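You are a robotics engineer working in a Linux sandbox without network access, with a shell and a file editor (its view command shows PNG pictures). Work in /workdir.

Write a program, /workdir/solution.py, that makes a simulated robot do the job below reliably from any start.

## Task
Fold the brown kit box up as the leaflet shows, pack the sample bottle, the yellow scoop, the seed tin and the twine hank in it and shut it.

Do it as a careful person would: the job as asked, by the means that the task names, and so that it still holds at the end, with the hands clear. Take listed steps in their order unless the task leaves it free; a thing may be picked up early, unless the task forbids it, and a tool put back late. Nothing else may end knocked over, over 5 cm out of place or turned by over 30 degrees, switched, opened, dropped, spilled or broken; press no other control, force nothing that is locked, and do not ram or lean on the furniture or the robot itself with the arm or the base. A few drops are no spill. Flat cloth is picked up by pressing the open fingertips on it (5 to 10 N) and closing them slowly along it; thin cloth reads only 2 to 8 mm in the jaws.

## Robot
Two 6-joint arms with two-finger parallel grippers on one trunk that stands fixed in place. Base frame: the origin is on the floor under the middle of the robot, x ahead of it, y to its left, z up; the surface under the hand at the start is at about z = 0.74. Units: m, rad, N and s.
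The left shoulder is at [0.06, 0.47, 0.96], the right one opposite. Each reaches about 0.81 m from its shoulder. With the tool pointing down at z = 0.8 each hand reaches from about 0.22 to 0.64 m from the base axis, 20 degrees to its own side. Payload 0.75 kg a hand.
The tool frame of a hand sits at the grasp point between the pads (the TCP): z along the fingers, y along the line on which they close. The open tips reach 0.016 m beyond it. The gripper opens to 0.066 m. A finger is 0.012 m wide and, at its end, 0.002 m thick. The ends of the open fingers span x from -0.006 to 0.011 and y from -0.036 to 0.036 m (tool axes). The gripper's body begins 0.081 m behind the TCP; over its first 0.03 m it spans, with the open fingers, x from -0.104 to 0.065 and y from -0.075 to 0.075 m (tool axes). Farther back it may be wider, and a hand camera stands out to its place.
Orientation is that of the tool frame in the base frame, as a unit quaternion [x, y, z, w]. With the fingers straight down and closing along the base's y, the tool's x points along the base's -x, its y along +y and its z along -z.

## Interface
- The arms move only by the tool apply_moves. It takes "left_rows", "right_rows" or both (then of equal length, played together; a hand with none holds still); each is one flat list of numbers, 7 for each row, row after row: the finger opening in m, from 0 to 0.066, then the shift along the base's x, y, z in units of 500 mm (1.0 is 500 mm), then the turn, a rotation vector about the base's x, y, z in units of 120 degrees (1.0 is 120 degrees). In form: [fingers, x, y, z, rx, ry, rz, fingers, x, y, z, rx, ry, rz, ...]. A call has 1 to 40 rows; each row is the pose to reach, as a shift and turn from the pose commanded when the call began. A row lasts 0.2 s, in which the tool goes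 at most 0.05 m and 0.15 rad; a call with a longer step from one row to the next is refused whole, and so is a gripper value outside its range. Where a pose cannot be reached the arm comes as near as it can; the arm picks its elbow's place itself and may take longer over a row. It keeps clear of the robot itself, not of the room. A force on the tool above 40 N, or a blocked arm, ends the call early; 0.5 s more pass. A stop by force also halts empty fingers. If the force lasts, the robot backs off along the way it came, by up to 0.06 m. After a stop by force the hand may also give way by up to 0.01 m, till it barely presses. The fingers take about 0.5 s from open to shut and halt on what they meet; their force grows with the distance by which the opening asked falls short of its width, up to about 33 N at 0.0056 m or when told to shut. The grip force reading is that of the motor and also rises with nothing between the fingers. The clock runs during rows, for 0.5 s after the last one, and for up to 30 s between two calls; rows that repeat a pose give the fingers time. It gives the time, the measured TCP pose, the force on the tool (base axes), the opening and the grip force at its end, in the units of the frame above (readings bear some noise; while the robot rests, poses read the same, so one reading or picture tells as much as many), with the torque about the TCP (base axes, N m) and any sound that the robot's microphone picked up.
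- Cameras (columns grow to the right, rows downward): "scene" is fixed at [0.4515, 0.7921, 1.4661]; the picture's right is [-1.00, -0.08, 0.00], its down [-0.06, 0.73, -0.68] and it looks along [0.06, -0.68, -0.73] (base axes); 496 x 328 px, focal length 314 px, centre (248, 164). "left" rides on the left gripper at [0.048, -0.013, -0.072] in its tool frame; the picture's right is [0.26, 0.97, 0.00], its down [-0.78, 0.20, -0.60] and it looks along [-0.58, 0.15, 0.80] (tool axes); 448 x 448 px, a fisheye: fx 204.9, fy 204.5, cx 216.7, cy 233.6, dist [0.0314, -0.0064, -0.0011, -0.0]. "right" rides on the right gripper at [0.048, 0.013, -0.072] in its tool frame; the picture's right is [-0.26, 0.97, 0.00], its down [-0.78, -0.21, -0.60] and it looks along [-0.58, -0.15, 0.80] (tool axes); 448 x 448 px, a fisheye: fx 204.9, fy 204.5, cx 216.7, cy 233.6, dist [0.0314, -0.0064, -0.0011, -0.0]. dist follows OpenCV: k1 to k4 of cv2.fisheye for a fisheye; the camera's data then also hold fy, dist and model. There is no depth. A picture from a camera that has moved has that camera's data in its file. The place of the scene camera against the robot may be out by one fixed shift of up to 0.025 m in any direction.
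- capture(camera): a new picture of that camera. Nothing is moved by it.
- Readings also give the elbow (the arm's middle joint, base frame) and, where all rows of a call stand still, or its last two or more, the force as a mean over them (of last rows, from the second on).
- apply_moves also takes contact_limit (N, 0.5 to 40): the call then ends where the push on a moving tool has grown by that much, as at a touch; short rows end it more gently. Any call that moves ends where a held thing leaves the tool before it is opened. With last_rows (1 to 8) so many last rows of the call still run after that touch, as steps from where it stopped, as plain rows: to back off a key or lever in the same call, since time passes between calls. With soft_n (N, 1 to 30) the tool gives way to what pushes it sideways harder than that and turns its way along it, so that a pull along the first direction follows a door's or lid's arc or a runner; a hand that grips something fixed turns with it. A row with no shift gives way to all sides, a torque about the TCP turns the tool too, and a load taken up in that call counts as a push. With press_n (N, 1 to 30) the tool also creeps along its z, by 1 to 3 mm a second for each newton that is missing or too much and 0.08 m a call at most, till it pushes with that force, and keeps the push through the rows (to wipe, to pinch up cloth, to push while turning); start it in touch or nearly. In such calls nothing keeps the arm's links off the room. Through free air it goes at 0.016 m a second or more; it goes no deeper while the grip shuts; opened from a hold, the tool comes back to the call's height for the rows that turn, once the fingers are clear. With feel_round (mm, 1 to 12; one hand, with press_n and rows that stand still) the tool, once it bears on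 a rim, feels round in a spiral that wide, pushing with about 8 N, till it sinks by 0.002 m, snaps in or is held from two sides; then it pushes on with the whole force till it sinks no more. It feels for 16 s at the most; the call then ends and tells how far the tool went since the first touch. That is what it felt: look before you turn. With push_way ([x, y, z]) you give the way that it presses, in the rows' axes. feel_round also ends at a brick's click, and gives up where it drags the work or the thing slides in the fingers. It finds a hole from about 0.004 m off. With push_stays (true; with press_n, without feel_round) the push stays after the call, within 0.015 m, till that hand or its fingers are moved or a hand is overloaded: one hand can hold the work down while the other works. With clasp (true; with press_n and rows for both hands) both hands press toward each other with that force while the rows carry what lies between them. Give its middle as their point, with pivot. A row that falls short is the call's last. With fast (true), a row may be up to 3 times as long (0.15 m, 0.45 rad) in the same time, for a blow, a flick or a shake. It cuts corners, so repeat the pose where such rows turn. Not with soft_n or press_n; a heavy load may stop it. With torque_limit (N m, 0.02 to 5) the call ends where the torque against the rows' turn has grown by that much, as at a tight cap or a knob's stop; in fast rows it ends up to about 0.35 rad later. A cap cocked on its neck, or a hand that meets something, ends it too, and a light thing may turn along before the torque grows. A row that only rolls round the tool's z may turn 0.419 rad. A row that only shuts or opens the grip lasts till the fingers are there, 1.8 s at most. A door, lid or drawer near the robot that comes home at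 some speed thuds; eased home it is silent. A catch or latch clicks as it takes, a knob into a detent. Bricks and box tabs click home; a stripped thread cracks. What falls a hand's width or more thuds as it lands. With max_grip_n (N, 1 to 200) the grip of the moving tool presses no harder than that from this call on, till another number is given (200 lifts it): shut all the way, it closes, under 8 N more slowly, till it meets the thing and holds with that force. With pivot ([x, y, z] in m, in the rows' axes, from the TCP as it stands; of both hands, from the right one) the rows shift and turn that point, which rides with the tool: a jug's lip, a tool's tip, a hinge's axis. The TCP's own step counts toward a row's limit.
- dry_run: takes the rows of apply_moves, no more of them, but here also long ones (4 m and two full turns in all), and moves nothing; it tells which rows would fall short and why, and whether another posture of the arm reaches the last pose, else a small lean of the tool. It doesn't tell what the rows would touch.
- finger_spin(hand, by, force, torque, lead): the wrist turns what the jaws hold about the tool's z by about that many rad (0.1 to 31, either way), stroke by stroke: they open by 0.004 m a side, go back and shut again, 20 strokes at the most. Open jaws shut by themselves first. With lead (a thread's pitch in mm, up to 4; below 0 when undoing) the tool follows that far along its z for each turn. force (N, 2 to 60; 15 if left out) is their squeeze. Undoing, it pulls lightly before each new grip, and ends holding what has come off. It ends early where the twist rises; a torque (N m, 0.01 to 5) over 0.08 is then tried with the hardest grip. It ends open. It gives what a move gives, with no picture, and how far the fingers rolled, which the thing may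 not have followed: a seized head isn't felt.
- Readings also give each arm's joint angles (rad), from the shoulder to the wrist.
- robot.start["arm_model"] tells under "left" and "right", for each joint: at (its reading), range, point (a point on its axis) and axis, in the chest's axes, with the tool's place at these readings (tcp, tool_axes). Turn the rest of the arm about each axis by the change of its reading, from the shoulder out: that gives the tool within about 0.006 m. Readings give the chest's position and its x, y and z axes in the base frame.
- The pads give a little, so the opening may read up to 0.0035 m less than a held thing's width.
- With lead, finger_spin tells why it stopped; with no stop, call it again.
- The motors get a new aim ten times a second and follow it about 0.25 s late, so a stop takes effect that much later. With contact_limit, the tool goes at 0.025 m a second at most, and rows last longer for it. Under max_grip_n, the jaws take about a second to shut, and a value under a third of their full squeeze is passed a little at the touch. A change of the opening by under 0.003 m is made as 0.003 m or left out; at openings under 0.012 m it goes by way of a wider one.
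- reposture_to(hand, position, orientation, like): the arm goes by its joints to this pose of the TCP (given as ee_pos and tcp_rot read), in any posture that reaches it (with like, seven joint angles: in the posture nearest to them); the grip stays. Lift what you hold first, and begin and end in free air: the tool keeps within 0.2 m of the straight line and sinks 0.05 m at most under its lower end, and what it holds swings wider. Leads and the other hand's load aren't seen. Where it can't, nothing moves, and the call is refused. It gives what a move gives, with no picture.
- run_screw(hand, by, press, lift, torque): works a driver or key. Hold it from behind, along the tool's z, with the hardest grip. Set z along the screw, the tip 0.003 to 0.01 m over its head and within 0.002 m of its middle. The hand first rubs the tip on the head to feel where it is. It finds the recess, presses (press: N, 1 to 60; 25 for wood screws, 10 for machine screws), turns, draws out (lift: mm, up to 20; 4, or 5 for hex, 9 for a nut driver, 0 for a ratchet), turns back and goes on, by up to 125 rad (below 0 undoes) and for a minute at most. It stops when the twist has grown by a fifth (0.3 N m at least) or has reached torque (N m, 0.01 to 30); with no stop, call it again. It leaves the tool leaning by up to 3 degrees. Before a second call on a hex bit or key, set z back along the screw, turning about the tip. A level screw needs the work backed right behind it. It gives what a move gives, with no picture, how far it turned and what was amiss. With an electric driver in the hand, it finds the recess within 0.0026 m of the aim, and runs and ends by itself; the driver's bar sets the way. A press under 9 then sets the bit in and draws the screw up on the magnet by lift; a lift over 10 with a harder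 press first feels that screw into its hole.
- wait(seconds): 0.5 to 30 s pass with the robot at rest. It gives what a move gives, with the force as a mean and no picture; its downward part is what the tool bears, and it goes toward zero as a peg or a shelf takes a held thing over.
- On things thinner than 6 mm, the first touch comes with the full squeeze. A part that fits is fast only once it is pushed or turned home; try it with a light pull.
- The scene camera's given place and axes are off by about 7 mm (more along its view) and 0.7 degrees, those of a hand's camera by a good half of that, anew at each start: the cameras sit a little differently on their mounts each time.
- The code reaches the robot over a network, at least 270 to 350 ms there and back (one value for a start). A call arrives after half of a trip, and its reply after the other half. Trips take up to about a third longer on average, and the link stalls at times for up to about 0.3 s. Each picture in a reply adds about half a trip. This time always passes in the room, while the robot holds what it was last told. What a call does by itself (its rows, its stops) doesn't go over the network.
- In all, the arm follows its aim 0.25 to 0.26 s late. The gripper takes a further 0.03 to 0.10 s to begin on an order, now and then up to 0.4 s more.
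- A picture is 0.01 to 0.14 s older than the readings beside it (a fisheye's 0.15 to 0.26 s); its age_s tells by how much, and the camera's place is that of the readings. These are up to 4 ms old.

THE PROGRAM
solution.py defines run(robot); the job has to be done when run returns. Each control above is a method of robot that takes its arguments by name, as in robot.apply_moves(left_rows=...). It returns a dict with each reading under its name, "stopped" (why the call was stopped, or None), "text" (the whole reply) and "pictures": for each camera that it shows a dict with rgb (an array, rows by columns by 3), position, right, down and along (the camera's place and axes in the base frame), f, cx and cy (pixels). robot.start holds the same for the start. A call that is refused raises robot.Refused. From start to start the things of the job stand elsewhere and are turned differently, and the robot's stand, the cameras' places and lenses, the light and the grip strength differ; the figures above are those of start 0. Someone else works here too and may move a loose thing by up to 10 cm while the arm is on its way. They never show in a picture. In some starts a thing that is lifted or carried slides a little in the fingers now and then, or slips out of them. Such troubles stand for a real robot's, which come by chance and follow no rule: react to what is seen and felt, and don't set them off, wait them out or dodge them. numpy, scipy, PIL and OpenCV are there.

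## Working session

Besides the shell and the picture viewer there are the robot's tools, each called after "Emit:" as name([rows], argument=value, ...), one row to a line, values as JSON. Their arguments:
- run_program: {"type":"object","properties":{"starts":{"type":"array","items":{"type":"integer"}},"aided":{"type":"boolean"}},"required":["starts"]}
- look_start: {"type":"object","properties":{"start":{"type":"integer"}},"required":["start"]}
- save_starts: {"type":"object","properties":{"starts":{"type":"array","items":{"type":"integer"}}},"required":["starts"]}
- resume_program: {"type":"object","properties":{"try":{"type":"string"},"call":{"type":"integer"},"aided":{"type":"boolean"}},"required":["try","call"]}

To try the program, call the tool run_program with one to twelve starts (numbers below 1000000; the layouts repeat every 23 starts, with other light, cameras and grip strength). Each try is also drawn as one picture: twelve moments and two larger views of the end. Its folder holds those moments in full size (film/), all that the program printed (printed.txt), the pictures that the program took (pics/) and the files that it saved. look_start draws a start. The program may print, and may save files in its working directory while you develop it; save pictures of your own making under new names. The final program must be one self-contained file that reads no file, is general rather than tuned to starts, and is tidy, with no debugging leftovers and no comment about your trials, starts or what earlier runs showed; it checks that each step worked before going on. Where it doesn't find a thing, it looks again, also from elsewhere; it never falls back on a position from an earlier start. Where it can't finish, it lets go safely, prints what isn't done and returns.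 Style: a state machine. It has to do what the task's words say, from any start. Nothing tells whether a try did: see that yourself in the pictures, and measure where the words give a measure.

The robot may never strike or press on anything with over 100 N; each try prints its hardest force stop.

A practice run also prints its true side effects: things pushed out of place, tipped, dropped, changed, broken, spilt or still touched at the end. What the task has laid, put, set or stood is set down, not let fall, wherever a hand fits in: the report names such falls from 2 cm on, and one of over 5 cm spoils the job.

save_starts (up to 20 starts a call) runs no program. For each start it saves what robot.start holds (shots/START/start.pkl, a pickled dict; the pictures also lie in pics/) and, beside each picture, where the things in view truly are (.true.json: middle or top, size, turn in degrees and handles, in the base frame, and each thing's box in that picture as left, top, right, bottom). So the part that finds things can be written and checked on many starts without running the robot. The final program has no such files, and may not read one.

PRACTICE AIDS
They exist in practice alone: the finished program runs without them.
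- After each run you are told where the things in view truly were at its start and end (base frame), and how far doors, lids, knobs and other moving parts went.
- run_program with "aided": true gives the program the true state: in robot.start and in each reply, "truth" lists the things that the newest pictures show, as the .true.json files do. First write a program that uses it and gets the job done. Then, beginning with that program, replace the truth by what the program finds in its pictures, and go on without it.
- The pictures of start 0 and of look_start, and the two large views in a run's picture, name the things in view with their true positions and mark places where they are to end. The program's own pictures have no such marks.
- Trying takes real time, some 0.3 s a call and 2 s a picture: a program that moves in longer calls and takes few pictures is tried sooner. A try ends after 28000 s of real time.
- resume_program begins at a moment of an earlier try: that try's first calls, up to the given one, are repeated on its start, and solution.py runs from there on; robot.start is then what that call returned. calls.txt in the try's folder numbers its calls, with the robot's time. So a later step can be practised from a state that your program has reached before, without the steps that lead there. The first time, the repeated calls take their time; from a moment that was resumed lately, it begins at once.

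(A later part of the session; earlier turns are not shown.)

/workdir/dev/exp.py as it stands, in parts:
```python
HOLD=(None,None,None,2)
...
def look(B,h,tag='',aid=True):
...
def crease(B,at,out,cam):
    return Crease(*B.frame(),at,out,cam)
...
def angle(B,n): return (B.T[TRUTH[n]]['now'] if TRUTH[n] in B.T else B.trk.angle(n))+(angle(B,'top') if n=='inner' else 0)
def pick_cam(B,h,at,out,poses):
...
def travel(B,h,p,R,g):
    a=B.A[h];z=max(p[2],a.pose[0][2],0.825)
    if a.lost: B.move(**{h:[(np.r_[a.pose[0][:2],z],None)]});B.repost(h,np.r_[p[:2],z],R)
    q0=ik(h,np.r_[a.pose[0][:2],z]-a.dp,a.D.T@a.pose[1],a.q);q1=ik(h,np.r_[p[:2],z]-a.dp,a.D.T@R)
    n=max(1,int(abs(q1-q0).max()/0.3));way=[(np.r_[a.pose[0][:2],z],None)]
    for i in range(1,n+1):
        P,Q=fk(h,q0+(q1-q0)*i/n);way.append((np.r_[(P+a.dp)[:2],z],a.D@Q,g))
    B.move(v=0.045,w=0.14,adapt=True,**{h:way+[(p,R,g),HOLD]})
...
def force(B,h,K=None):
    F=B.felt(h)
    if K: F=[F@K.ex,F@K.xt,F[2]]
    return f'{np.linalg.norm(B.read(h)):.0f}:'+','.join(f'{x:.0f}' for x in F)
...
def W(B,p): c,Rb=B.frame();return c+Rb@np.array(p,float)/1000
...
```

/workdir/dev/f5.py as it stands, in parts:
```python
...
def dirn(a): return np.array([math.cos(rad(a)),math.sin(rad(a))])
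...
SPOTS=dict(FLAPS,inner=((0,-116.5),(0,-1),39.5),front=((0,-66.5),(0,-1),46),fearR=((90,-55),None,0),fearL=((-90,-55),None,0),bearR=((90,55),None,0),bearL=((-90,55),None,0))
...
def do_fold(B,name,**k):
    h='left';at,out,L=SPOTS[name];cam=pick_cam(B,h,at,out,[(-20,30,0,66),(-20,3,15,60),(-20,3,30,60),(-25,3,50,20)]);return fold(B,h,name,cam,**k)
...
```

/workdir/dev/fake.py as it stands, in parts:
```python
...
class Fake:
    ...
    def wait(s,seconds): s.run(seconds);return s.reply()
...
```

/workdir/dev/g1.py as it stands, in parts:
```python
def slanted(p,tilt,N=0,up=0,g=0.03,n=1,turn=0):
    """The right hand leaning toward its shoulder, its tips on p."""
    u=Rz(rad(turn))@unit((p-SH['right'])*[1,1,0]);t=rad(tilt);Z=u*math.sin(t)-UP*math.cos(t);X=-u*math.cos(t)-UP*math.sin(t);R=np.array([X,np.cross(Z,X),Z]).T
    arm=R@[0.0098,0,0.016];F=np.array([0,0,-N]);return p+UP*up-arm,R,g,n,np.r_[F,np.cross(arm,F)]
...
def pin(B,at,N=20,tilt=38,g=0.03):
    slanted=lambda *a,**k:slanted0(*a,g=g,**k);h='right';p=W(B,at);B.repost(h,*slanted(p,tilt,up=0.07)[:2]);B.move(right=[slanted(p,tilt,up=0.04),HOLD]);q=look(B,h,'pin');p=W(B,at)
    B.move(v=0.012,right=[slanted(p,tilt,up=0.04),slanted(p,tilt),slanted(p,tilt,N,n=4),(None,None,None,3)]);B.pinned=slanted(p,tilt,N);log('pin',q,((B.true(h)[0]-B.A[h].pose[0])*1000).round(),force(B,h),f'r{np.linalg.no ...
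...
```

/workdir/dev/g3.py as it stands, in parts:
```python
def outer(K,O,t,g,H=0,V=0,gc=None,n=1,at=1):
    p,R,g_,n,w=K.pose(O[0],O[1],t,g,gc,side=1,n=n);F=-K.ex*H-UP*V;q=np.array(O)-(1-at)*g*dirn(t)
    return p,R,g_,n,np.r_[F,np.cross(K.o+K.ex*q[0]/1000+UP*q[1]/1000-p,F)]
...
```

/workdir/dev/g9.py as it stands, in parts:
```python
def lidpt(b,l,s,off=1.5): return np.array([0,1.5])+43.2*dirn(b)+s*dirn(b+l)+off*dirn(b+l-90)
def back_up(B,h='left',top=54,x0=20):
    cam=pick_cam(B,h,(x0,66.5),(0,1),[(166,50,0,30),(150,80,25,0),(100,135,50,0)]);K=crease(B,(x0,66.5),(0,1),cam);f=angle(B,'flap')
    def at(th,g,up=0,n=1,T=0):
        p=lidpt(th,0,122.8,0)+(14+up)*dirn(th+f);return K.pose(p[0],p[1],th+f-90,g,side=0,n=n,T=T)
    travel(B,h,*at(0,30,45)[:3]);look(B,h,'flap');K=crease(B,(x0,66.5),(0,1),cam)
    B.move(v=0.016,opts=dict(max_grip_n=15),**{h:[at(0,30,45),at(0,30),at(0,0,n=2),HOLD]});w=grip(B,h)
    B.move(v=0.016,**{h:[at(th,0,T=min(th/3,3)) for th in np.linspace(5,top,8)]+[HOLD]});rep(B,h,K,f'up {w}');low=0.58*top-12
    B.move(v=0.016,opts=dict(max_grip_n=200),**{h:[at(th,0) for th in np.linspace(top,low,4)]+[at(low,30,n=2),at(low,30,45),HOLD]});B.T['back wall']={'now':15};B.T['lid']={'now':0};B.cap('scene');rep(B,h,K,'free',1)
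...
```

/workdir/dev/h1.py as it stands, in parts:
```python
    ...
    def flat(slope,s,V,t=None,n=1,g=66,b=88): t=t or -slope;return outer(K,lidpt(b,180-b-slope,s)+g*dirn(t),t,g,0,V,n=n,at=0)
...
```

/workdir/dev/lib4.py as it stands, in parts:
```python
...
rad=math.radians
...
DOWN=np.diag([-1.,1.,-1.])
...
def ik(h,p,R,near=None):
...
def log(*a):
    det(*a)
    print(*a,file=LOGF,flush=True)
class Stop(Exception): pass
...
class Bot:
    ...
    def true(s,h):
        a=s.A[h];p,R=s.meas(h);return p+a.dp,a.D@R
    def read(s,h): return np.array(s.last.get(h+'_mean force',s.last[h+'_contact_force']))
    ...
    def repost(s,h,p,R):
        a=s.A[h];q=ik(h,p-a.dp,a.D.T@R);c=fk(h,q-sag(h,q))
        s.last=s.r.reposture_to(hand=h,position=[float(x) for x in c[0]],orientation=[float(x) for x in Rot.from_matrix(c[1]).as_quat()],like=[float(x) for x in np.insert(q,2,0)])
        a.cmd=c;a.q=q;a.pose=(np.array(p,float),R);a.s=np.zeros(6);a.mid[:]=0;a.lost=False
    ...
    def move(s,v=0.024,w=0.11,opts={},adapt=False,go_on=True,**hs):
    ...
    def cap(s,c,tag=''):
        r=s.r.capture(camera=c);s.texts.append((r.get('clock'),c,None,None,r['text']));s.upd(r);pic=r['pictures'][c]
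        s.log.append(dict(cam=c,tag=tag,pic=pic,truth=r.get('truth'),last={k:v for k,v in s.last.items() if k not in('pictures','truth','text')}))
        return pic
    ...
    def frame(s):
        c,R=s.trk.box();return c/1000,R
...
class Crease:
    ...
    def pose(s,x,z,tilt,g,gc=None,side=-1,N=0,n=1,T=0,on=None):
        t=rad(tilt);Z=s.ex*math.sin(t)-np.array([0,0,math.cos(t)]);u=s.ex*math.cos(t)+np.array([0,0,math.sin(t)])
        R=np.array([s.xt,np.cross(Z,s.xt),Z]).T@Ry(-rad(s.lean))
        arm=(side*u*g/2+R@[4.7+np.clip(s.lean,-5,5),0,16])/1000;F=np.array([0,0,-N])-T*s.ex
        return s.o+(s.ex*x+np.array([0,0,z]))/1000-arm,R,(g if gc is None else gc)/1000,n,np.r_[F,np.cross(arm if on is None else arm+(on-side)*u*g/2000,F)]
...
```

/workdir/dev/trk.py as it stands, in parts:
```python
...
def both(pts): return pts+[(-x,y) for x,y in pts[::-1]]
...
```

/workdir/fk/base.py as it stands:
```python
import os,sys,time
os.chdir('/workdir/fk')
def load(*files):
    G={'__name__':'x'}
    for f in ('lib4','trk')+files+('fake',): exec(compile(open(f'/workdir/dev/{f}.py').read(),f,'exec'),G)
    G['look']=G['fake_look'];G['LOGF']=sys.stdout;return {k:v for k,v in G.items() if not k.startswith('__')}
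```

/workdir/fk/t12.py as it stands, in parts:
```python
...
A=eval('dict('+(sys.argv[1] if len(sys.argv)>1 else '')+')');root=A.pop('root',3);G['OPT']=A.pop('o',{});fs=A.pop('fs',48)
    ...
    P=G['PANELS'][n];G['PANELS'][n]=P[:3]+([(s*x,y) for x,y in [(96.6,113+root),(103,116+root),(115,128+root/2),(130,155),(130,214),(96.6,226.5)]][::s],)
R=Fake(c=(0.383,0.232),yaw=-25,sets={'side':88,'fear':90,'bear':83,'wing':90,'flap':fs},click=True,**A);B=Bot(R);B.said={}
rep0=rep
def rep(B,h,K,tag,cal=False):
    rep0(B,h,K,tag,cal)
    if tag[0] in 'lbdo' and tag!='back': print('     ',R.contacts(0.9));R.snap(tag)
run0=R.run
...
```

View /workdir/runs/063_start0/film.png

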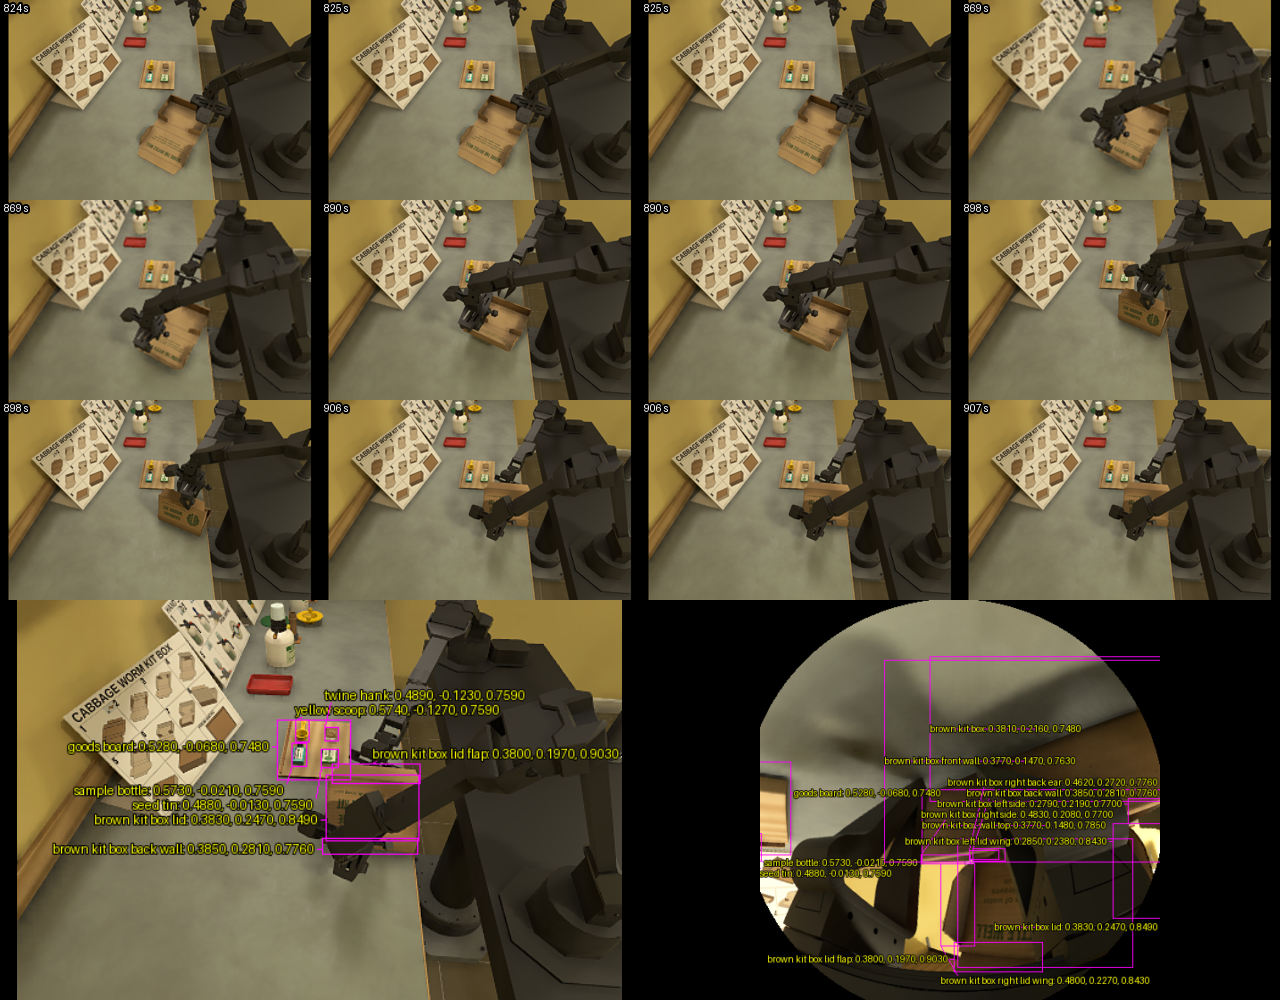

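```bash
cd /workdir
cat > dev/h2.py <<'E'
def poke(B,x,P,H=0,V=0,n=1,tilt=44,g=0.03):
    """The right hand's upper tip corners at P (from the back hinge), pushing backward."""
    c,Rb=B.frame();u=Rb[:,1];t=rad(tilt);Z=u*math.sin(t)-UP*math.cos(t);X=-u*math.cos(t)-UP*math.sin(t);R=np.array([X,np.cross(Z,X),Z]).T
    arm=R@[-0.0004,0,0.016];F=u*H-UP*V;return W(B,(x,66.5+P[0],P[1]))-arm,R,g,n,np.r_[F,np.cross(arm,F)]
def flappt(b,slope,th,c,off=1.5): l=180-b-slope;return lidpt(b,l,122.8,0)+c*dirn(b+l+th)+off*dirn(b+l+th-90)
def onflap(b,slope,th,c): return flappt(b,slope,th,c,1.5+max(0,10.2*math.sin(rad(44-th+slope))))
def backstop(B,x,u,z,H=0,n=1,lean=12,sign=1):
    c,Rb=B.frame();e=Rb[:,1];t=rad(lean);Z=-e*math.sin(t)-UP*math.cos(t);X=sign*(e*math.cos(t)-UP*math.sin(t));R=np.array([X,np.cross(Z,X),Z]).T
    arm=R@[0.0047-5.1*sign/1000,0,0.016];F=-e*H;return W(B,(x,66.5+u,z))-arm,R,0.066,n,np.r_[F,np.cross(arm,F)]
def shut(B,p,h='left',x0=-45,x1=25,S=103,c=21,N=14,FW=9,Y=-52.5):
    cam=pick_cam(B,h,(x0,66.5),(0,1),[(130,120,0,66),(130,20,0,66),(-60,120,0,66),(-40,50,-30,66),(-60,50,0,50)]);K=crease(B,(x0,66.5),(0,1),cam);b0,l0=angle(B,'back'),angle(B,'lid');f0=angle(B,'flap');log('cam',cam)
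    def go(tag,way,right=None,cal=False,**k):
        ok=B.move(**k,**({h:way+[HOLD]} if way else {}),**({'right':right+[HOLD]} if right else {}));B.cap('scene',tag);rep(B,h,K,tag,cal)
        if right: q,R=B.true('right');c_,Rb=B.frame();log('    right',(Rb.T@(q+R@[-0.0004,0,0.016]-c_)*1000).round(1),force(B,'right'))
        if not ok: raise Stop(tag)
    def corner(b,out=0,up=0):
        t=min(0,b+l0+f0-100);e=np.interp(b+l0,[45,78],[124.3-S+6,124.3-S]);return outer(K,lidpt(b,l0,124.3)+(e-up)*dirn(t-90)+out*dirn(t),t,66,2*(out==0))
    def on(l,t=0,s=S,V=2,n=1,g=66): return outer(K,lidpt(88,l,s),t,g,2*math.cos(rad(l)),V*math.sin(rad(l)),n=n)
    def now():
        look(B,'right','flap');b=angle(B,'back');s=180-b-angle(B,'lid');th=angle(B,'flap');q,R=B.true('right');c_,Rb=B.frame();t=(Rb.T@(q+R@[-0.0004,0,0.016]-c_)*1000)[1:]-[66.5,0]
        cc=(t-flappt(b,s,th,0))@dirn(180-s+th);log(f'    b{b:.0f} s{s:.1f} th{th:.1f} c{cc:.1f} tip',(flappt(b,s,th,35)+[66.5,0]).round(1));return b,s,th,cc
    push=lambda th:FW*np.clip((th-f0)/(94-f0),0,1.05)
    def shift(d,th,n=1,V=2):
        w=poke(B,0,(0,0),push(th),V);Rb=B.frame()[1];return B.A['right'].pose[0]+(Rb[:,1]*d[0]+UP*d[1])/1000,B.A['right'].pose[1],0.03,n,w[4]
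    travel(B,h,*corner(b0,12,85)[:3]);look(B,h,'lid');K=crease(B,(x0,66.5),(0,1),cam)
    try:
        go('back',[corner(b0,12,85),corner(b0,12)]+[corner(b) for b in np.linspace(b0,85,6)],v=0.02)
        go('l64',[on(l,t) for l,t in ((max(l0,10),-2),(20,-6),(32,-14),(45,-26),(54,-32),(65,-32))],v=0.016)
        B.pinned=None;go('away',None,[slanted(p,44,n=3),slanted(p,44,up=0.004),poke(B,x1,(-172,66)),poke(B,x1,(-172,102))])
        b,s,th,_=now();P=onflap(b,s,th,c);s1=min(s-3,25)
        go('land',None,[poke(B,x1,(-165,P[1]+14),n=2),poke(B,x1,P+[-5,12],n=2),poke(B,x1,P,n=2),poke(B,x1,onflap(b,s1,th+6,c),1,2,n=3)],v=0.016);now()
        q,R=B.true(h);sign=max((1,-1),key=lambda s:-abs(ik(h,*backstop(B,x1,20,30,sign=s)[:2])[5]-B.A[h].q[5]));e=B.frame()[1][:,1]
        go('lift',[(q+(UP*0.03+e*0.012),R,None,3),(q+UP*0.03+e*0.1,R)]);travel(B,h,*backstop(B,x1,28,90,sign=sign)[:3]);b,s,th,_=now()
        go('behind',[backstop(B,x1,22,30,sign=sign),backstop(B,x1,9,30,sign=sign,n=3)]);stop=B.A[h].pose
        for s1,th1 in ((22,74),(20,88),(18.5,None),(18,None)):
            b,s,th,cc=now();cc=np.clip(cc,14,30)
            if th1 is None:
                if flappt(b,s,th,35)[0]+66.5>Y-1.5 and s<21: break
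                th1=min(np.arange(80,108.),key=lambda th:abs(flappt(b,s1,th,35)[0]+66.5-Y))
            fs=np.linspace(0,1,5)[1:];w=[shift(onflap(b,s+(s1-s)*f,th+(th1-th)*f,cc)-onflap(b,s,th,cc),th+(th1-th)*f) for f in fs]
            go(f'bend{th1}',[stop+(0.066,1,backstop(B,0,0,0,push(th+(th1-th)*f),sign=sign)[4]) for f in fs],w)
        else: b,s,th,cc=now()
        go('in',None,[shift((-0.5,55-flappt(b,s,th,cc)[1]),th,6,3)],v=0.008);now()
        go('let',[stop+(0.066,4,np.zeros(6))],[shift((-6,1),0,4,0)]);now()
        go('out',[backstop(B,x1,28,35,sign=sign),backstop(B,x1,28,100,sign=sign)],[shift((-50,35),0,V=0)]);b,s,th,cc=now()
        if s>20: raise Stop()
        K=crease(B,(x0,66.5),(0,1),cam);flat=lambda s,V,n=1:outer(K,lidpt(86,94-s,105),-10,2,0,V,n=n)
        travel(B,h,*flat(s+16,0)[:3]);go('down',[flat(s,2),flat(0,10,8)]);go('off',[flat(0,0,3),flat(8,0,3)])
    except Stop: pass
    B.repost('right',np.array([0.35,-0.3,0.95]),DOWN);q,R=B.true(h);B.move(**{h:[(q+UP*0.12,R),HOLD]});B.r.wait(seconds=10);B.cap('scene');B.said={};rep(B,h,None,'free')
PINX=30;OPT={}
def job(B):
    h='left';B.cap('scene');p,R=B.true(h);B.repost(h,np.array([0.45,0.36,0.92]),R);rep(B,h,None,'top',1)
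    SPOTS['flap']=((30,232.5),(0,1),35);p=pin(B,(PINX,-63,46),N=14,tilt=44,g=0.03)
    if angle(B,'flap')<35: do_fold(B,'flap',TT=9,N=13)
    back_up(B,top=84);shut(B,p,**OPT)
E
cd fk; sed -i "s/'h1'/'h2'/; s/if tag\[0\] in 'lbdo' and tag!='back'/if tag[0] in 'lbdoi' and tag!='back'/" t12.py; time python t12.py "M=1.3" | cut -c1-150 | sed 's/ s[i][RL]=[0-9.]*//g; s/ [fb]e[RL]=[0-9.]*//g;s/ wi[RL]=[0-9.]*//g'
```

```text
pin (200, 0.9) [-1.  0. -0.] 12:-1,-1,14 r0.71
up (2.8, 9.3) [[4.1, 177.6], [6.2, 179.5]] 5:2,0,1 g 2.8 9.4 box 383,232,2 -24 t1 fro=90.3 top=90.5 bac=76.0 lid=10.4 fla=47.1
free [[123.6, 162.1], [153.5, 159.4]] 8:-0,0,0 g 30.0 0.0 box 383,231,0 -24 t0 fro=89.7 top=90.6 bac=37.1 fla=49.3 (200, 0.9)
cam (-1, 0)
back [[-51.3, 146.4], [14.7, 146.2]] 5:2,0,-1 g 66.0 0.0 box 383,232,2 -24 t1 fro=90.3 bac=77.0 lid=9.0 fla=48.7 
l64 [[-142.2, 129.6], [-86.1, 94.9]] 8:4,1,5 g 66.0 0.0 box 382,231,0 -24 t0 fro=89.3 top=90.8 bac=90.2 lid=60.4 fla=44.7 b
      top-Rf1:10 top-Rf-1:6 lid-Lf1:7 flap-Rf1:4
away [[-144.5, 129.8], [-88.5, 94.9]] 6:2,2,4 g 66.0 0.0 box 382,230,1 -24 t1 fro=90.0 top=90.0 bac=90.3 lid=60.7 fla=46.8 
    right [  25.4 -105.2  103.3] 7:0,1,0
    b90 s29.0 th46.9 c60.5 tip [-74.9  94.9]
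land [[-146.3, 129.6], [-90.3, 94.6]] 5:1,2,4 g 66.0 0.0 box 382,231,0 -24 t0 bac=90.1 lid=63.8 fla=56.5 
      flap-Rf1:1
    right [ 25.5 -65.3  90.6] 4:0,0,2
    b90 s26.1 th56.5 c22.7 tip [-74.8  82.3]
lift [[-46.1, 159.4], [9.9, 124.5]] 12:0,-0,0 g 66.0 0.0 box 382,231,0 -24 t0 bac=89.9 lid=64.0 fla=56.7 
      flap-Rf1:1
    b90 s26.1 th57.1 c23.5 tip [-74.2  82. ]
behind [[12.7, 29.7], [13.1, 29.8]] 12:-0,1,0 g 66.0 0.0 box 382,231,0 -24 t0 bac=89.4 lid=64.5 fla=57.3 
      flap-Rf1:1
    b89 s26.1 th57.3 c23.8 tip [-74.   81.9]
bend74 [[9.2, 29.8], [9.6, 30.0]] 3:3,1,0 g 66.0 0.0 box 382,231,0 -24 t0 bac=87.5 lid=67.7 fla=70.3 
      back-Lf1:2 back-Lf-1:2 flap-Rf1:4
    right [ 25.4 -60.6  80.4] 9:-2,-4,3
    b88 s24.8 th70.3 c23.5 tip [-68.7  72.3]
bend88 [[10.2, 29.8], [10.6, 29.9]] 7:6,1,0 g 66.0 0.0 box 382,231,0 -24 t0 bac=86.2 lid=74.1 fla=85.1 
      back-Lf1:3 back-Lf-1:4 flap-Rf1:5 flap-Rf-1:3
    right [ 25.4 -57.2  65.5] 13:-3,-8,3
    b86 s19.7 th85.1 c23.3 tip [-62.2  54.8]
bend102.0 [[11.1, 29.8], [11.5, 29.9]] 9:9,1,0 g 66.0 0.0 box 382,231,0 -24 t0 bac=85.0 lid=76.7 fla=99.2 
      back-Lf1:4 back-Lf-1:5 flap-Rf1:6 flap-Rf-1:4
    right [ 25.4 -51.5  60.1] 17:-4,-10,3
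    b85 s18.3 th99.1 c23.5 tip [-53.4  48.8]
in [[11.3, 29.8], [11.7, 29.9]] 9:9,1,0 g 66.0 0.0 box 382,231,0 -24 t0 fro=90.2 top=90.1 bac=84.8 lid=80.1 fla=98.6
      top-Rf1:2 back-Lf1:4 back-Lf-1:5 flap-Rf1:7 flap-Rf-1:3
    right [ 25.4 -52.3  53.1] 4:-3,-6,4
    b85 s15.1 th98.5 c23.7 tip [-53.7  41.9]
let [[11.8, 29.7], [12.1, 29.8]] 2:-1,0,0 g 66.0 0.0 box 382,230,0 -24 t0 fro=88.8 top=89.8 bac=84.4 lid=80.4 fla=89.0 
      inner-flap:5 inner-fearR:2 inner-fearL:2 wingR-bearR:3 wingL-bearL:3
    right [ 25.2 -58.7  53.2] 28:-0,-1,1
    b84 s15.2 th89.0 c25.5 tip [-59.   43.5]
out [[32.4, 99.8], [32.8, 99.9]] 8:0,-0,0 g 66.0 0.0 box 382,230,0 -24 t0 fro=89.0 top=89.7 inn=89.9 bac=84.3 lid=79.7 fla=88.3 
      
    right [  25.5 -109.4   85.4] 20:-0,-0,0
    b50 s87.5 th54.2 c126.0 tip [ 60.8 177.5]
free  7:-0,0,0 g 66.0 0.0 box 382,229,0 -24 t0 fro=90.0 top=90.0 inn=90.0 bac=46.2 lid=41.3 fla=52.0
80.29999999999426
real	0m6.087s
user	0m5.770s
sys	0m0.186s
```

```bash
cd /workdir; python - <<'E'
s=open('dev/h2.py').read()
a=s.index('def poke');b=s.index('def flappt')
s=s[:a]+'''def poke(B,x,P,H=0,V=0,n=1,tilt=44,g=0.03,sign=1):
    """The right hand's lower tip at P (from the back hinge), pushing backward; the other tip is above it."""
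    c,Rb=B.frame();u=Rb[:,1];t=rad(tilt);Z=u*math.sin(t)-UP*math.cos(t);Y=sign*(u*math.cos(t)+UP*math.sin(t));R=np.array([np.cross(Y,Z),Y,Z]).T
    arm=R@[0.0047,-sign*g/2,0.016];F=u*H-UP*V;return W(B,(x,66.5+P[0],P[1]))-arm,R,g,n,np.r_[F,np.cross(arm,F)]
def lowtip(B,sign=1):
    q,R=B.true('right');c,Rb=B.frame();return Rb.T@(q+R@[0.0047,-sign*B.last['right_gripper_width']/2,0.016]-c)*1000
'''+s[b:]
s=s.replace("def onflap(b,slope,th,c): return flappt(b,slope,th,c,1.5+max(0,10.2*math.sin(rad(44-th+slope))))\n","onflap=flappt\n")
s=s.replace("if right: q,R=B.true('right');c_,Rb=B.frame();log('    right',(Rb.T@(q+R@[-0.0004,0,0.016]-c_)*1000).round(1),force(B,'right'))","if right: log('    right',lowtip(B).round(1),force(B,'right'))")
s=s.replace("q,R=B.true('right');c_,Rb=B.frame();t=(Rb.T@(q+R@[-0.0004,0,0.016]-c_)*1000)[1:]-[66.5,0]","t=lowtip(B)[1:]-[66.5,0]")
s=s.replace(",(54,-32),(65,-32))],v=0.016)",",(56,-32))],v=0.016)")
s=s.replace("poke(B,x1,(-172,66)),poke(B,x1,(-172,102))])","slanted(p-B.frame()[1][:,1]*0.04,44,up=0.02),poke(B,x1,(-172,100))]);go('l64',[on(65,-32,n=3)])")
a=s.index("        go('in',None");b=s.index("    except Stop")
s=s[:a]+'''        dz=48-flappt(b,s,th,cc)[1];go('in',None,[shift((-0.5,dz/2),th,3,3),shift((-1,dz),th,3,4)],v=0.008);now()
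        go('let',[stop+(0.066,4,np.zeros(6))],[shift((-6,0),0,4,4)]);b,s,th,cc=now()
        go('out',[backstop(B,x1,28,35,sign=sign),backstop(B,x1,28,100,sign=sign)]);b,s,th,cc=now()
        if s>20: raise Stop()
        K=crease(B,(x0,66.5),(0,1),cam);flat=lambda s,V,n=1:outer(K,lidpt(86,94-s,100),-25,2,0,V,n=n)
        travel(B,h,*flat(s+16,0)[:3]);go('down',[flat(s,2),flat(0,10,8)]);go('out',None,[shift((-50,45),0,V=0)]);go('off',[flat(0,0,3),flat(8,0,3)])
'''+s[b:]
open('dev/h2.py','w').write(s)
E
cat > fk/f.sh <<'E'
cut -c1-160 | sed 's/ s[i][RL]=[0-9.]*//g; s/ [fb]e[RL]=[0-9.]*//g;s/ wi[RL]=[0-9.]*//g; s/ fro=[0-9.]*//;s/ top=[0-9.]*//;s/ inn=[0-9.]*//'
E
cd fk; time python t12.py "M=1.3" | bash f.sh | tail -n +6
```

```text
l64 [[-136.6, 141.6], [-80.6, 106.7]] 3:2,0,2 g 66.0 0.0 box 382,231,1 -24 t1 bac=90.3 lid=52.6 fla=48.5 
      top-fearR:2 top-fearL:2 top-Rf1:7 top-Rf-1:7 lid-Lf1:2
away [[-136.6, 141.4], [-80.6, 106.4]] 3:2,0,2 g 66.0 0.0 box 382,231,1 -24 t1 lid=52.7 fla=48.3 
    right [  25.3 -105.4  100.6] 7:0,0,0
l64 [[-145.8, 128.5], [-89.9, 93.6]] 4:1,-0,2 g 65.9 0.0 box 382,228,0 -24 t0 lid=61.2 
      lid-Lf1:2
    b90 s28.5 th48.3 c57.7 tip [-75.1  92.8]
land [[-146.4, 128.3], [-90.4, 93.3]] 3:0,0,2 g 66.0 0.0 box 382,228,0 -24 t0 bac=89.2 lid=65.3 fla=55.3 
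      flap-Rf-1:2
    right [ 25.2 -63.6  88.5] 5:0,0,2
    b89 s25.4 th55.3 c21.5 tip [-74.9  81.2]
lift [[-46.2, 158.1], [9.8, 123.1]] 12:0,-0,0 g 66.0 0.0 box 382,228,0 -24 t0 bac=88.9 lid=65.6 fla=55.5 
      flap-Rf-1:2
    b89 s25.4 th55.8 c22.4 tip [-74.3  80.9]
behind [[10.4, 29.7], [10.7, 29.8]] 12:-0,1,0 g 66.0 0.0 box 382,228,0 -24 t0 bac=88.4 lid=66.2 fla=55.9 
      flap-Rf-1:2
    b88 s25.4 th55.9 c22.7 tip [-74.1  80.9]
bend74 [[7.3, 29.8], [7.6, 29.9]] 4:3,1,0 g 66.0 0.0 box 382,228,0 -24 t0 bac=87.0 lid=68.3 fla=70.2 
      back-Lf1:2 back-Lf-1:2 flap-Rf-1:5
    right [ 25.1 -59.6  80.9] 10:-2,-4,3
    b87 s24.7 th70.2 c22.5 tip [-68.4  72. ]
bend88 [[8.4, 29.8], [8.6, 29.9]] 7:7,1,0 g 66.0 0.0 box 382,228,0 -24 t0 bac=85.7 lid=74.8 fla=84.4 
      back-Lf1:4 back-Lf-1:4 flap-Rf-1:8
    right [ 25.1 -56.7  66. ] 14:-4,-8,3
    b86 s19.6 th84.4 c22.6 tip [-62.1  54.7]
bend101.0 [[9.6, 29.7], [9.9, 29.8]] 9:9,1,0 g 66.0 0.0 box 382,228,0 -24 t0 bac=84.1 lid=78.0 fla=96.7 
      back-Lf1:5 back-Lf-1:5 flap-Rf-1:10
    right [ 25.2 -51.6  60.3] 18:-5,-10,3
    b84 s17.9 th96.7 c22.6 tip [-54.2  48.2]
   STOP back-Lf1:4 back-Lf-1:5 flap-Rf-1:11 [array([ 4.,  8., -1.]), array([-18., -36.,   5.])] [ 0.35  0.53  1.8   0.28  0.85 -1.85]
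  ! row 1: the force on the tool passed its limit 6
bend100.0 [[16.7, 29.4], [17.4, 29.5]] 4:3,0,0 g 66.0 0.0 box 385,235,0 -24 t0 bac=84.3 lid=79.2 fla=77.5 
      back-Lf1:2 back-Lf-1:2 flap-Rf-1:6
    right [ 25.4 -51.9  60.2] 6:1,2,1
free  8:-0,0,0 g 66.0 0.0 box 392,54,77 -3 t136 bac=47.5 lid=41.2 fla=51.4
78.19999999999915
real	0m5.068s
user	0m5.094s
sys	0m0.127s
```

```bash
cd /workdir; python - <<'E'
import json,numpy as np,glob
for s in range(23):
    f=glob.glob(f'shots/{s}/pics/*scene*.true.json');T=json.load(open(f[0]));T=T if isinstance(T,list) else T.get('things',T)
    b=[t for t in T if t['name']=='goods board'][0];k=[t for t in T if t['name']=='brown kit box'][0]
    a=np.radians(b['yaw']);z=complex(*b['centre'][:2])+np.exp(1j*a)*np.array([125+95j,-125+95j,-125-95j,125-95j])/1000;z=z[np.argsort(-z.imag)][:2]
    print(s,b['centre'][:2],b['yaw'],np.round(z,2),'box',k['centre'][:2],k['yaw'])
print(b)
E
```

```text
0 [0.528, -0.068] -90.0 [0.62+0.06j 0.43+0.06j] box [0.47, 0.252] -11.0
1 [0.442, -0.103] -125.0 [0.44+0.05j 0.59-0.06j] box [0.434, 0.327] 26.0
2 [0.482, -0.242] -177.0 [0.6 -0.14j 0.35-0.15j] box [0.433, 0.102] 13.0Traceback (most recent call last):
  File "<stdin>", line 4, in <module>
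IndexError: list index out of range
```

```bash
cd /workdir; ls shots/3 shots/3/pics; cat tl.py; python tl.py | cut -c1-150
```

```text
shots/3:
pics
start.pkl

shots/3/pics:
000_left.json
000_left.png
000_left.true.json
000_right.json
000_right.png
000_right.true.json
000_scene.json
000_scene.png
000_scene.true.json
import json,glob,pickle
for i in range(23):
    T={}
    for f in glob.glob(f'shots/{i}/pics/*.true.json'):
        for t in json.load(open(f))['things']: T[t['name']]=t
    d=pickle.load(open(f'shots/{i}/start.pkl','rb'))
    b=T['brown kit box']; g=T.get('goods board',{'centre':[0,0],'yaw':None})
    fw=T.get('brown kit box front wall',{'centre':[0,0]})
    print(i,'box',b['centre'],b['size'],b['yaw'],'fw',fw['centre'][:2],'board',g['centre'][:2],g['yaw'],'cam',d['pictures']['scene']['position'],d['pictures']['scene']['f'])
    if i==0 or 1: print('     ',[(n[:6],T[n]['centre'][:2],T[n]['yaw']) for n in ['sample bottle','yellow scoop','seed tin','twine hank'] if n in T], len(T))
al=set()
for f in glob.glob('shots/*/pics/*.true.json'):
    for t in json.load(open(f))['things']: al.add(t['name'])
print(al)
0 box [0.47, 0.252, 0.741] [0.203, 0.133, 0.003] -11.0 fw [0.453, 0.166] board [0.528, -0.068] -90.0 cam [0.4515 0.7921 1.4661] 313.8
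      [('sample', [0.573, -0.021], -90.0), ('yellow', [0.574, -0.127], -90.0), ('seed t', [0.488, -0.013], -90.0), ('twine ', [0.489, -0.123], -90.0)]
1 box [0.434, 0.327, 0.741] [0.203, 0.133, 0.003] 26.0 fw [0.473, 0.248] board [0.442, -0.103] -125.0 cam [0.1587 0.8548 1.4788] 321.2
      [('sample', [0.506, -0.09], -125.0), ('yellow', [0.445, -0.178], -125.0), ('seed t', [0.441, -0.035], -125.0), ('twine ', [0.378, -0.125], -125.
2 box [0.433, 0.102, 0.741] [0.203, 0.133, 0.003] 13.0 fw [0.453, 0.016] board [0.482, -0.242] -177.0 cam [0.1896 0.4954 1.5921] 307.9
      [('sample', [0.531, -0.285], -177.0), ('yellow', [0.424, -0.291], -177.0), ('seed t', [0.534, -0.199], -177.0), ('twine ', [0.425, -0.206], -177
3 box [0.421, 0.289, 0.741] [0.203, 0.133, 0.003] -76.0 fw [0.335, 0.267] board [0, 0] None cam [ 0.1961 -0.5116  1.8651] 450.6
      [('sample', [0.431, -0.017], 16.0), ('yellow', [0.534, 0.012], 16.0), ('seed t', [0.446, -0.101], 16.0), ('twine ', [0.552, -0.071], 16.0)] 16
4 box [0.412, 0.322, 0.741] [0.203, 0.133, 0.003] -33.0 fw [0.364, 0.248] board [0.424, -0.048] 13.0 cam [-0.1209  1.4464  1.8813] 450.6
      [('sample', [0.368, -0.015], 13.0), ('yellow', [0.472, 0.009], 13.0), ('seed t', [0.379, -0.1], 13.0), ('twine ', [0.486, -0.075], 13.0)] 16
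5 box [0.387, 0.262, 0.741] [0.203, 0.133, 0.003] -141.0 fw [0.331, 0.33] board [0.48, -0.152] -7.0 cam [0.0305 1.0845 1.5149] 450.6
      [('sample', [0.439, -0.102], -7.0), ('yellow', [0.545, -0.114], -7.0), ('seed t', [0.421, -0.185], -7.0), ('twine ', [0.53, -0.198], -7.0)] 16
6 box [0.433, 0.147, 0.741] [0.203, 0.133, 0.003] 20.0 fw [0.462, 0.063] board [0.473, -0.235] 86.0 cam [0.2317 0.6051 1.5646] 311.6
      [('sample', [0.425, -0.279], 86.0), ('yellow', [0.432, -0.173], 86.0), ('seed t', [0.51, -0.293], 86.0), ('twine ', [0.517, -0.183], 86.0)] 16
7 box [0.306, 0.214, 0.741] [0.203, 0.133, 0.003] 30.0 fw [0.351, 0.138] board [0.429, -0.209] -177.0 cam [-0.1673 -1.0152  2.05  ] 450.6
      [('sample', [0.478, -0.252], -177.0), ('yellow', [0.371, -0.257], -177.0), ('seed t', [0.482, -0.166], -177.0), ('twine ', [0.372, -0.172], -177
8 box [0.485, 0.174, 0.741] [0.203, 0.133, 0.003] -22.0 fw [0.452, 0.092] board [0.498, -0.241] -115.0 cam [0.4046 0.7953 1.3361] 321.5
      [('sample', [0.558, -0.217], -115.0), ('yellow', [0.514, -0.314], -115.0), ('seed t', [0.484, -0.174], -115.0), ('twine ', [0.438, -0.274], -115
9 box [0.445, 0.305, 0.741] [0.203, 0.133, 0.003] -176.0 fw [0.439, 0.393] board [0.342, -0.134] -109.0 cam [0.1023 0.7949 1.3726] 415.9
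      [('sample', [0.399, -0.105], -109.0), ('yellow', [0.364, -0.206], -109.0), ('seed t', [0.322, -0.069], -109.0), ('twine ', [0.286, -0.173], -109
10 box [0.365, 0.327, 0.741] [0.203, 0.133, 0.003] 30.0 fw [0, 0] board [0.403, 0.033] -1.0 cam [0.2677 1.2577 1.6523] 450.6
      [('sample', [0.358, 0.079], -1.0), ('yellow', [0.464, 0.076], -1.0), ('seed t', [0.347, -0.006], -1.0), ('twine ', [0.457, -0.008], -1.0)] 16
11 box [0.338, 0.261, 0.741] [0.203, 0.133, 0.003] -27.0 fw [0.298, 0.183] board [0, 0] None cam [ 0.3526 -0.6284  1.3637] 440.0
      [('sample', [0.522, -0.063], -167.0), ('yellow', [0.418, -0.087], -167.0), ('seed t', [0.511, 0.021], -167.0), ('twine ', [0.404, -0.003], -167.
12 box [0.392, 0.114, 0.741] [0.203, 0.133, 0.003] -32.0 fw [0.345, 0.039] board [0.385, -0.218] 111.0 cam [ 0.2947 -0.735   1.8916] 450.6
      [('sample', [0.359, -0.277], 111.0), ('yellow', [0.321, -0.177], 111.0), ('seed t', [0.442, -0.255], 111.0), ('twine ', [0.403, -0.152], 111.0)]
13 box [0.407, 0.313, 0.741] [0.203, 0.133, 0.003] 143.0 fw [0, 0] board [0.527, -0.023] -5.0 cam [0.1128 0.7459 1.3666] 355.8
      [('sample', [0.485, 0.026], -5.0), ('yellow', [0.591, 0.017], -5.0), ('seed t', [0.469, -0.058], -5.0), ('twine ', [0.578, -0.067], -5.0)] 16
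14 box [0.325, 0.322, 0.741] [0.203, 0.133, 0.003] -42.0 fw [0.266, 0.257] board [0.399, -0.064] -4.0 cam [-0.031  -0.2356  1.5907] 422.9
      [('sample', [0.356, -0.016], -4.0), ('yellow', [0.463, -0.023], -4.0), ('seed t', [0.342, -0.1], -4.0), ('twine ', [0.451, -0.108], -4.0)] 16
15 box [0.287, 0.187, 0.741] [0.203, 0.133, 0.003] -33.0 fw [0.239, 0.113] board [0.384, -0.355] 176.0 cam [-0.0866 -0.6669  1.945 ] 450.6
      [('sample', [0.427, -0.404], 176.0), ('yellow', [0.321, -0.396], 176.0), ('seed t', [0.442, -0.32], 176.0), ('twine ', [0.333, -0.311], 176.0)] 
16 box [0.385, 0.281, 0.741] [0.203, 0.133, 0.003] 21.0 fw [0.416, 0.198] board [0.389, -0.201] -8.0 cam [ 0.4832 -0.6685  1.4155] 450.6
      [('sample', [0.349, -0.15], -8.0), ('yellow', [0.454, -0.164], -8.0), ('seed t', [0.329, -0.233], -8.0), ('twine ', [0.437, -0.248], -8.0)] 16
17 box [0.467, 0.322, 0.741] [0.203, 0.133, 0.003] 29.0 fw [0.51, 0.245] board [0, 0] None cam [0.1271 0.848  1.4531] 298.9
      [('sample', [0.611, -0.046], -109.0), ('yellow', [0.576, -0.147], -109.0), ('seed t', [0.534, -0.011], -109.0), ('twine ', [0.498, -0.115], -109
18 box [0.497, 0.222, 0.741] [0.203, 0.133, 0.003] -29.0 fw [0.454, 0.145] board [0.553, -0.272] 114.0 cam [0.4175 0.6278 1.59  ] 299.4
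      [('sample', [0.531, -0.333], 114.0), ('yellow', [0.488, -0.236], 114.0), ('seed t', [0.612, -0.306], 114.0), ('twine ', [0.567, -0.205], 114.0)]
19 box [0.451, 0.169, 0.741] [0.203, 0.133, 0.003] -36.0 fw [0.399, 0.098] board [0.552, -0.226] 27.0 cam [0.2054 0.5502 1.5226] 306.3
      [('sample', [0.491, -0.206], 27.0), ('yellow', [0.586, -0.159], 27.0), ('seed t', [0.521, -0.286], 27.0), ('twine ', [0.62, -0.237], 27.0)] 16
20 box [0.452, 0.302, 0.741] [0.203, 0.133, 0.003] -180.0 fw [0.452, 0.391] board [0, 0] None cam [ 0.2592 -0.9618  1.6247] 450.6
      [('sample', [0.447, -0.121], -54.0), ('yellow', [0.51, -0.207], -54.0), ('seed t', [0.373, -0.164], -54.0), ('twine ', [0.438, -0.253], -54.0)] 
21 box [0.356, 0.349, 0.741] [0.203, 0.133, 0.003] -171.0 fw [0.343, 0.436] board [0, 0] None cam [ 0.3277 -0.4723  1.5635] 342.7
      [('sample', [0.475, -0.239], 162.0), ('yellow', [0.373, -0.207], 162.0), ('seed t', [0.508, -0.161], 162.0), ('twine ', [0.404, -0.128], 162.0)]
22 box [0.426, 0.195, 0.741] [0.203, 0.133, 0.003] -47.0 fw [0.362, 0.135] board [0.424, -0.176] -62.0 cam [-0.0032 -0.2612  1.5293] 388.6
      [('sample', [0.441, -0.113], -62.0), ('yellow', [0.492, -0.207], -62.0), ('seed t', [0.362, -0.146], -62.0), ('twine ', [0.415, -0.243], -62.0)]
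{'brown kit box right front ear', 'goods board', 'brown kit box back wall', 'brown kit box front wall', 'brown kit box left side', 'brown kit box righ
```

```bash
cd /workdir; python - <<'E'
s=open('dev/h2.py').read()
a=s.index("            fs=np.linspace");b=s.index("        go('out',[backstop")
s=s[:a]+'''            fs=np.linspace(0,1,5)[1:];both(f'bend{th1}',[(onflap(b,s+(s1-s)*f,th+(th1-th)*f,cc)-onflap(b,s,th,cc),th+(th1-th)*f) for f in fs])
        else: b,s,th,cc=now()
        dz=48-flappt(b,s,th,cc)[1];both('in',[((-0.5*f,dz*f),th) for f in np.linspace(0,1,6)[1:]],4);now()
        go('let',[B.A[h].pose+(0.066,4,np.zeros(6))],[shift((-4,0),0,4,4)]);b,s,th,cc=now()
'''+s[b:]
s=s.replace("    travel(B,h,*corner(b0,12,85)","""    def both(tag,steps,V=2):
        q,R=B.A[h].pose;e=B.frame()[1][:,1]/1000;back=lambda d:min(d[1],0)*0.33
        go(tag,[(q+e*(back(d)-d[0]),R,0.066,1,backstop(B,0,0,0,push(th)+1)[4]) for d,th in steps],[shift((back(d),d[1]),th,V=V) for d,th in steps])
    travel(B,h,*corner(b0,12,85)""")
open('dev/h2.py','w').write(s)
E
cd fk; sed -i "s/c=(0.383,0.232),yaw=-25/c=A.pop('c',(0.39,0.215)),yaw=A.pop('yaw',-10)/" t12.py; time python t12.py "M=1.3" | bash f.sh | tail -n +3
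```

```text
free [[123.8, 161.7], [153.6, 159.0]] 8:0,0,0 g 30.0 0.0 box 389,214,0 -9 t0 bac=34.7 lid=2.9 fla=49.0 (20
cam (-1, 0)
back [[-56.8, 147.0], [9.2, 147.0]] 5:2,0,-0 g 66.0 0.0 box 389,214,2 -9 t2 bac=75.9 lid=13.4 fla=48.5 
l64 [[-136.9, 141.8], [-80.9, 106.8]] 3:1,-0,2 g 66.0 0.0 box 389,214,1 -9 t1 bac=90.3 lid=52.6 fla=48.4 
      front-Rf-1:3 top-fearR:1 top-fearL:1 top-Rf1:8 top-Rf-1:5 lid-Lf1:2
away [[-136.7, 141.5], [-80.8, 106.5]] 3:1,0,2 g 66.0 0.0 box 389,213,1 -9 t1 lid=52.7 fla=48.3 
    right [  25.6 -105.1  101.4] 18:2,2,0
l64 [[-145.9, 128.8], [-90.1, 93.8]] 4:1,1,2 g 65.9 0.0 box 389,211,0 -9 t0 lid=61.0 
      lid-Lf1:2
    b90 s28.7 th48.3 c57.8 tip [-74.9  93.3]
land [[-146.3, 128.6], [-90.4, 93.6]] 4:1,1,2 g 66.0 0.0 box 389,210,0 -9 t0 bac=89.1 lid=65.4 fla=55.4 
      flap-Rf-1:2
    right [ 24.8 -63.3  88.6] 6:0,0,2
    b89 s25.5 th55.4 c21.5 tip [-74.7  81.4]
lift [[-46.1, 158.8], [9.9, 123.8]] 14:0,0,0 g 66.0 0.0 box 389,210,0 -9 t0 bac=88.8 lid=65.7 fla=55.6 
      flap-Rf-1:2
    b88 s25.4 th55.8 c22.2 tip [-74.2  80.9]
behind [[10.3, 28.9], [10.8, 28.9]] 12:-0,-0,-0 g 66.0 0.0 box 389,211,0 -9 t0 bac=88.3 lid=66.3 fla=56.0 
      flap-Rf-1:2
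    b88 s25.5 th56.0 c22.7 tip [-73.9  81.1]
bend74 [[2.8, 29.3], [3.2, 29.3]] 7:6,-0,0 g 66.0 0.0 box 389,209,0 -9 t0 bac=90.3 lid=68.3 fla=66.1 
      back-bearR:1 back-Lf1:2 back-Lf-1:3 flap-Rf-1:4
    right [ 24.4 -67.1  74.8] 10:3,1,1
    b90 s21.4 th66.1 c22.4 tip [-74.  66.]
bend88 [[-2.9, 29.4], [-2.6, 29.5]] 11:10,-1,1 g 66.0 0.0 box 388,203,0 -9 t0 lid=70.2 fla=78.8 
      back-bearR:1 back-bearL:1 back-Lf1:4 back-Lf-1:6 flap-Rf-1:7
    right [ 25.2 -67.8  67.3] 7:2,-3,1
    b90 s19.5 th78.8 c22.1 tip [-68.6  56.4]
bend107.0 [[-10.4, 29.5], [-10.1, 29.6]] 15:14,-1,1 g 66.0 0.0 box 388,195,0 -9 t0 lid=71.7 fla=93.5 
      back-bearR:1 back-bearL:1 back-Lf1:6 back-Lf-1:8 flap-Rf-1:11
    right [ 25.4 -64.9  61.6] 4:-0,-7,2
    b90 s18.1 th93.6 c22.3 tip [-60.7  49.3]
bend107.0 [[-15.2, 29.5], [-14.8, 29.7]] 15:14,-1,1 g 66.0 0.0 box 388,190,0 -9 t0 lid=71.6 fla=103.5 
      back-bearR:1 back-bearL:1 back-Lf1:6 back-Lf-1:8 flap-Rf-1:11
    right [ 25.2 -58.4  60.3] 5:-1,-9,2
    b90 s18.1 th103.6 c22.7 tip [-54.7  48.1]
in [[-21.9, 30.1], [-21.2, 30.3]] 15:13,2,1 g 66.0 0.0 box 386,184,0 -9 t0 lid=78.5 fla=111.1 
      top-fearR:1 top-fearL:1 top-Rf-1:3 back-bearL:1 back-Lf1:5 back-Lf-1:7 flap-Rf-1:9
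    right [ 23.8 -57.7  44.2] 9:6,0,2
    b90 s11.3 th111.1 c24.7 tip [-49.7  34. ]
let [[-22.2, 30.1], [-21.7, 30.2]] 3:2,2,1 g 66.0 0.0 box 386,183,0 -9 t0 bac=88.6 lid=79.6 fla=101.2
      top-Rf-1:2 back-Lf1:1 back-Lf-1:1 lid-Rf1:4 flap-Rf-1:7
    right [ 24.2 -56.   45.4] 10:0,0,4
    b88 s11.8 th101.0 c24.5 tip [-54.6  34.8]
out [[2.1, 99.6], [2.7, 99.8]] 8:0,-0,0 g 66.0 0.0 box 386,183,0 -9 t0 bac=85.1 lid=83.4 fla=94.3 
      top-Rf-1:3 lid-Rf1:3 flap-Rf-1:6 wingR-bearR:2 wingL-bearL:2
    b85 s11.5 th94.3 c23.9 tip [-56.   34.5]
down [[-97.1, 42.2], [-95.9, 41.6]] 6:-1,-0,5 g 1.4 0.0 box 386,183,0 -9 t0 bac=87.1 lid=96.1 fla=80.8 wiR
      base-flap:5 top-Rf-1:3 inner-flap:3 inner-fearR:1 inner-fearL:1 lid-bearR:9 lid-bearL:9 lid-Lf1:8 wingR-bearR:1 wingL-bearL:1
out [[-97.3, 42.2], [-95.9, 41.6]] 6:-1,-0,5 g 1.5 0.0 box 386,183,0 -9 t0 
      base-flap:5 inner-flap:3 inner-fearR:1 inner-fearL:1 lid-bearR:8 lid-bearL:8 lid-Lf1:8 wingR-bearR:1 wingL-bearL:1
    right [  24.5 -103.9   92.2] 20:-0,-1,0
off [[-97.3, 61.3], [-95.5, 60.4]] 9:-0,-0,0 g 2.0 0.0 box 386,183,0 -9 t0 lid=95.8 fla=81.2 
      inner-flap:3 inner-fearR:1 inner-fearL:1 lid-bearR:6 lid-bearL:6 wingR-bearR:1 wingL-bearL:1
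free  8:-0,0,0 g 2.0 0.0 box 386,183,0 -9 t0 bac=86.8 lid=94.3 fla=83.1
98.09999999995277
real	0m8.230s
user	0m8.103s
sys	0m0.177s
```

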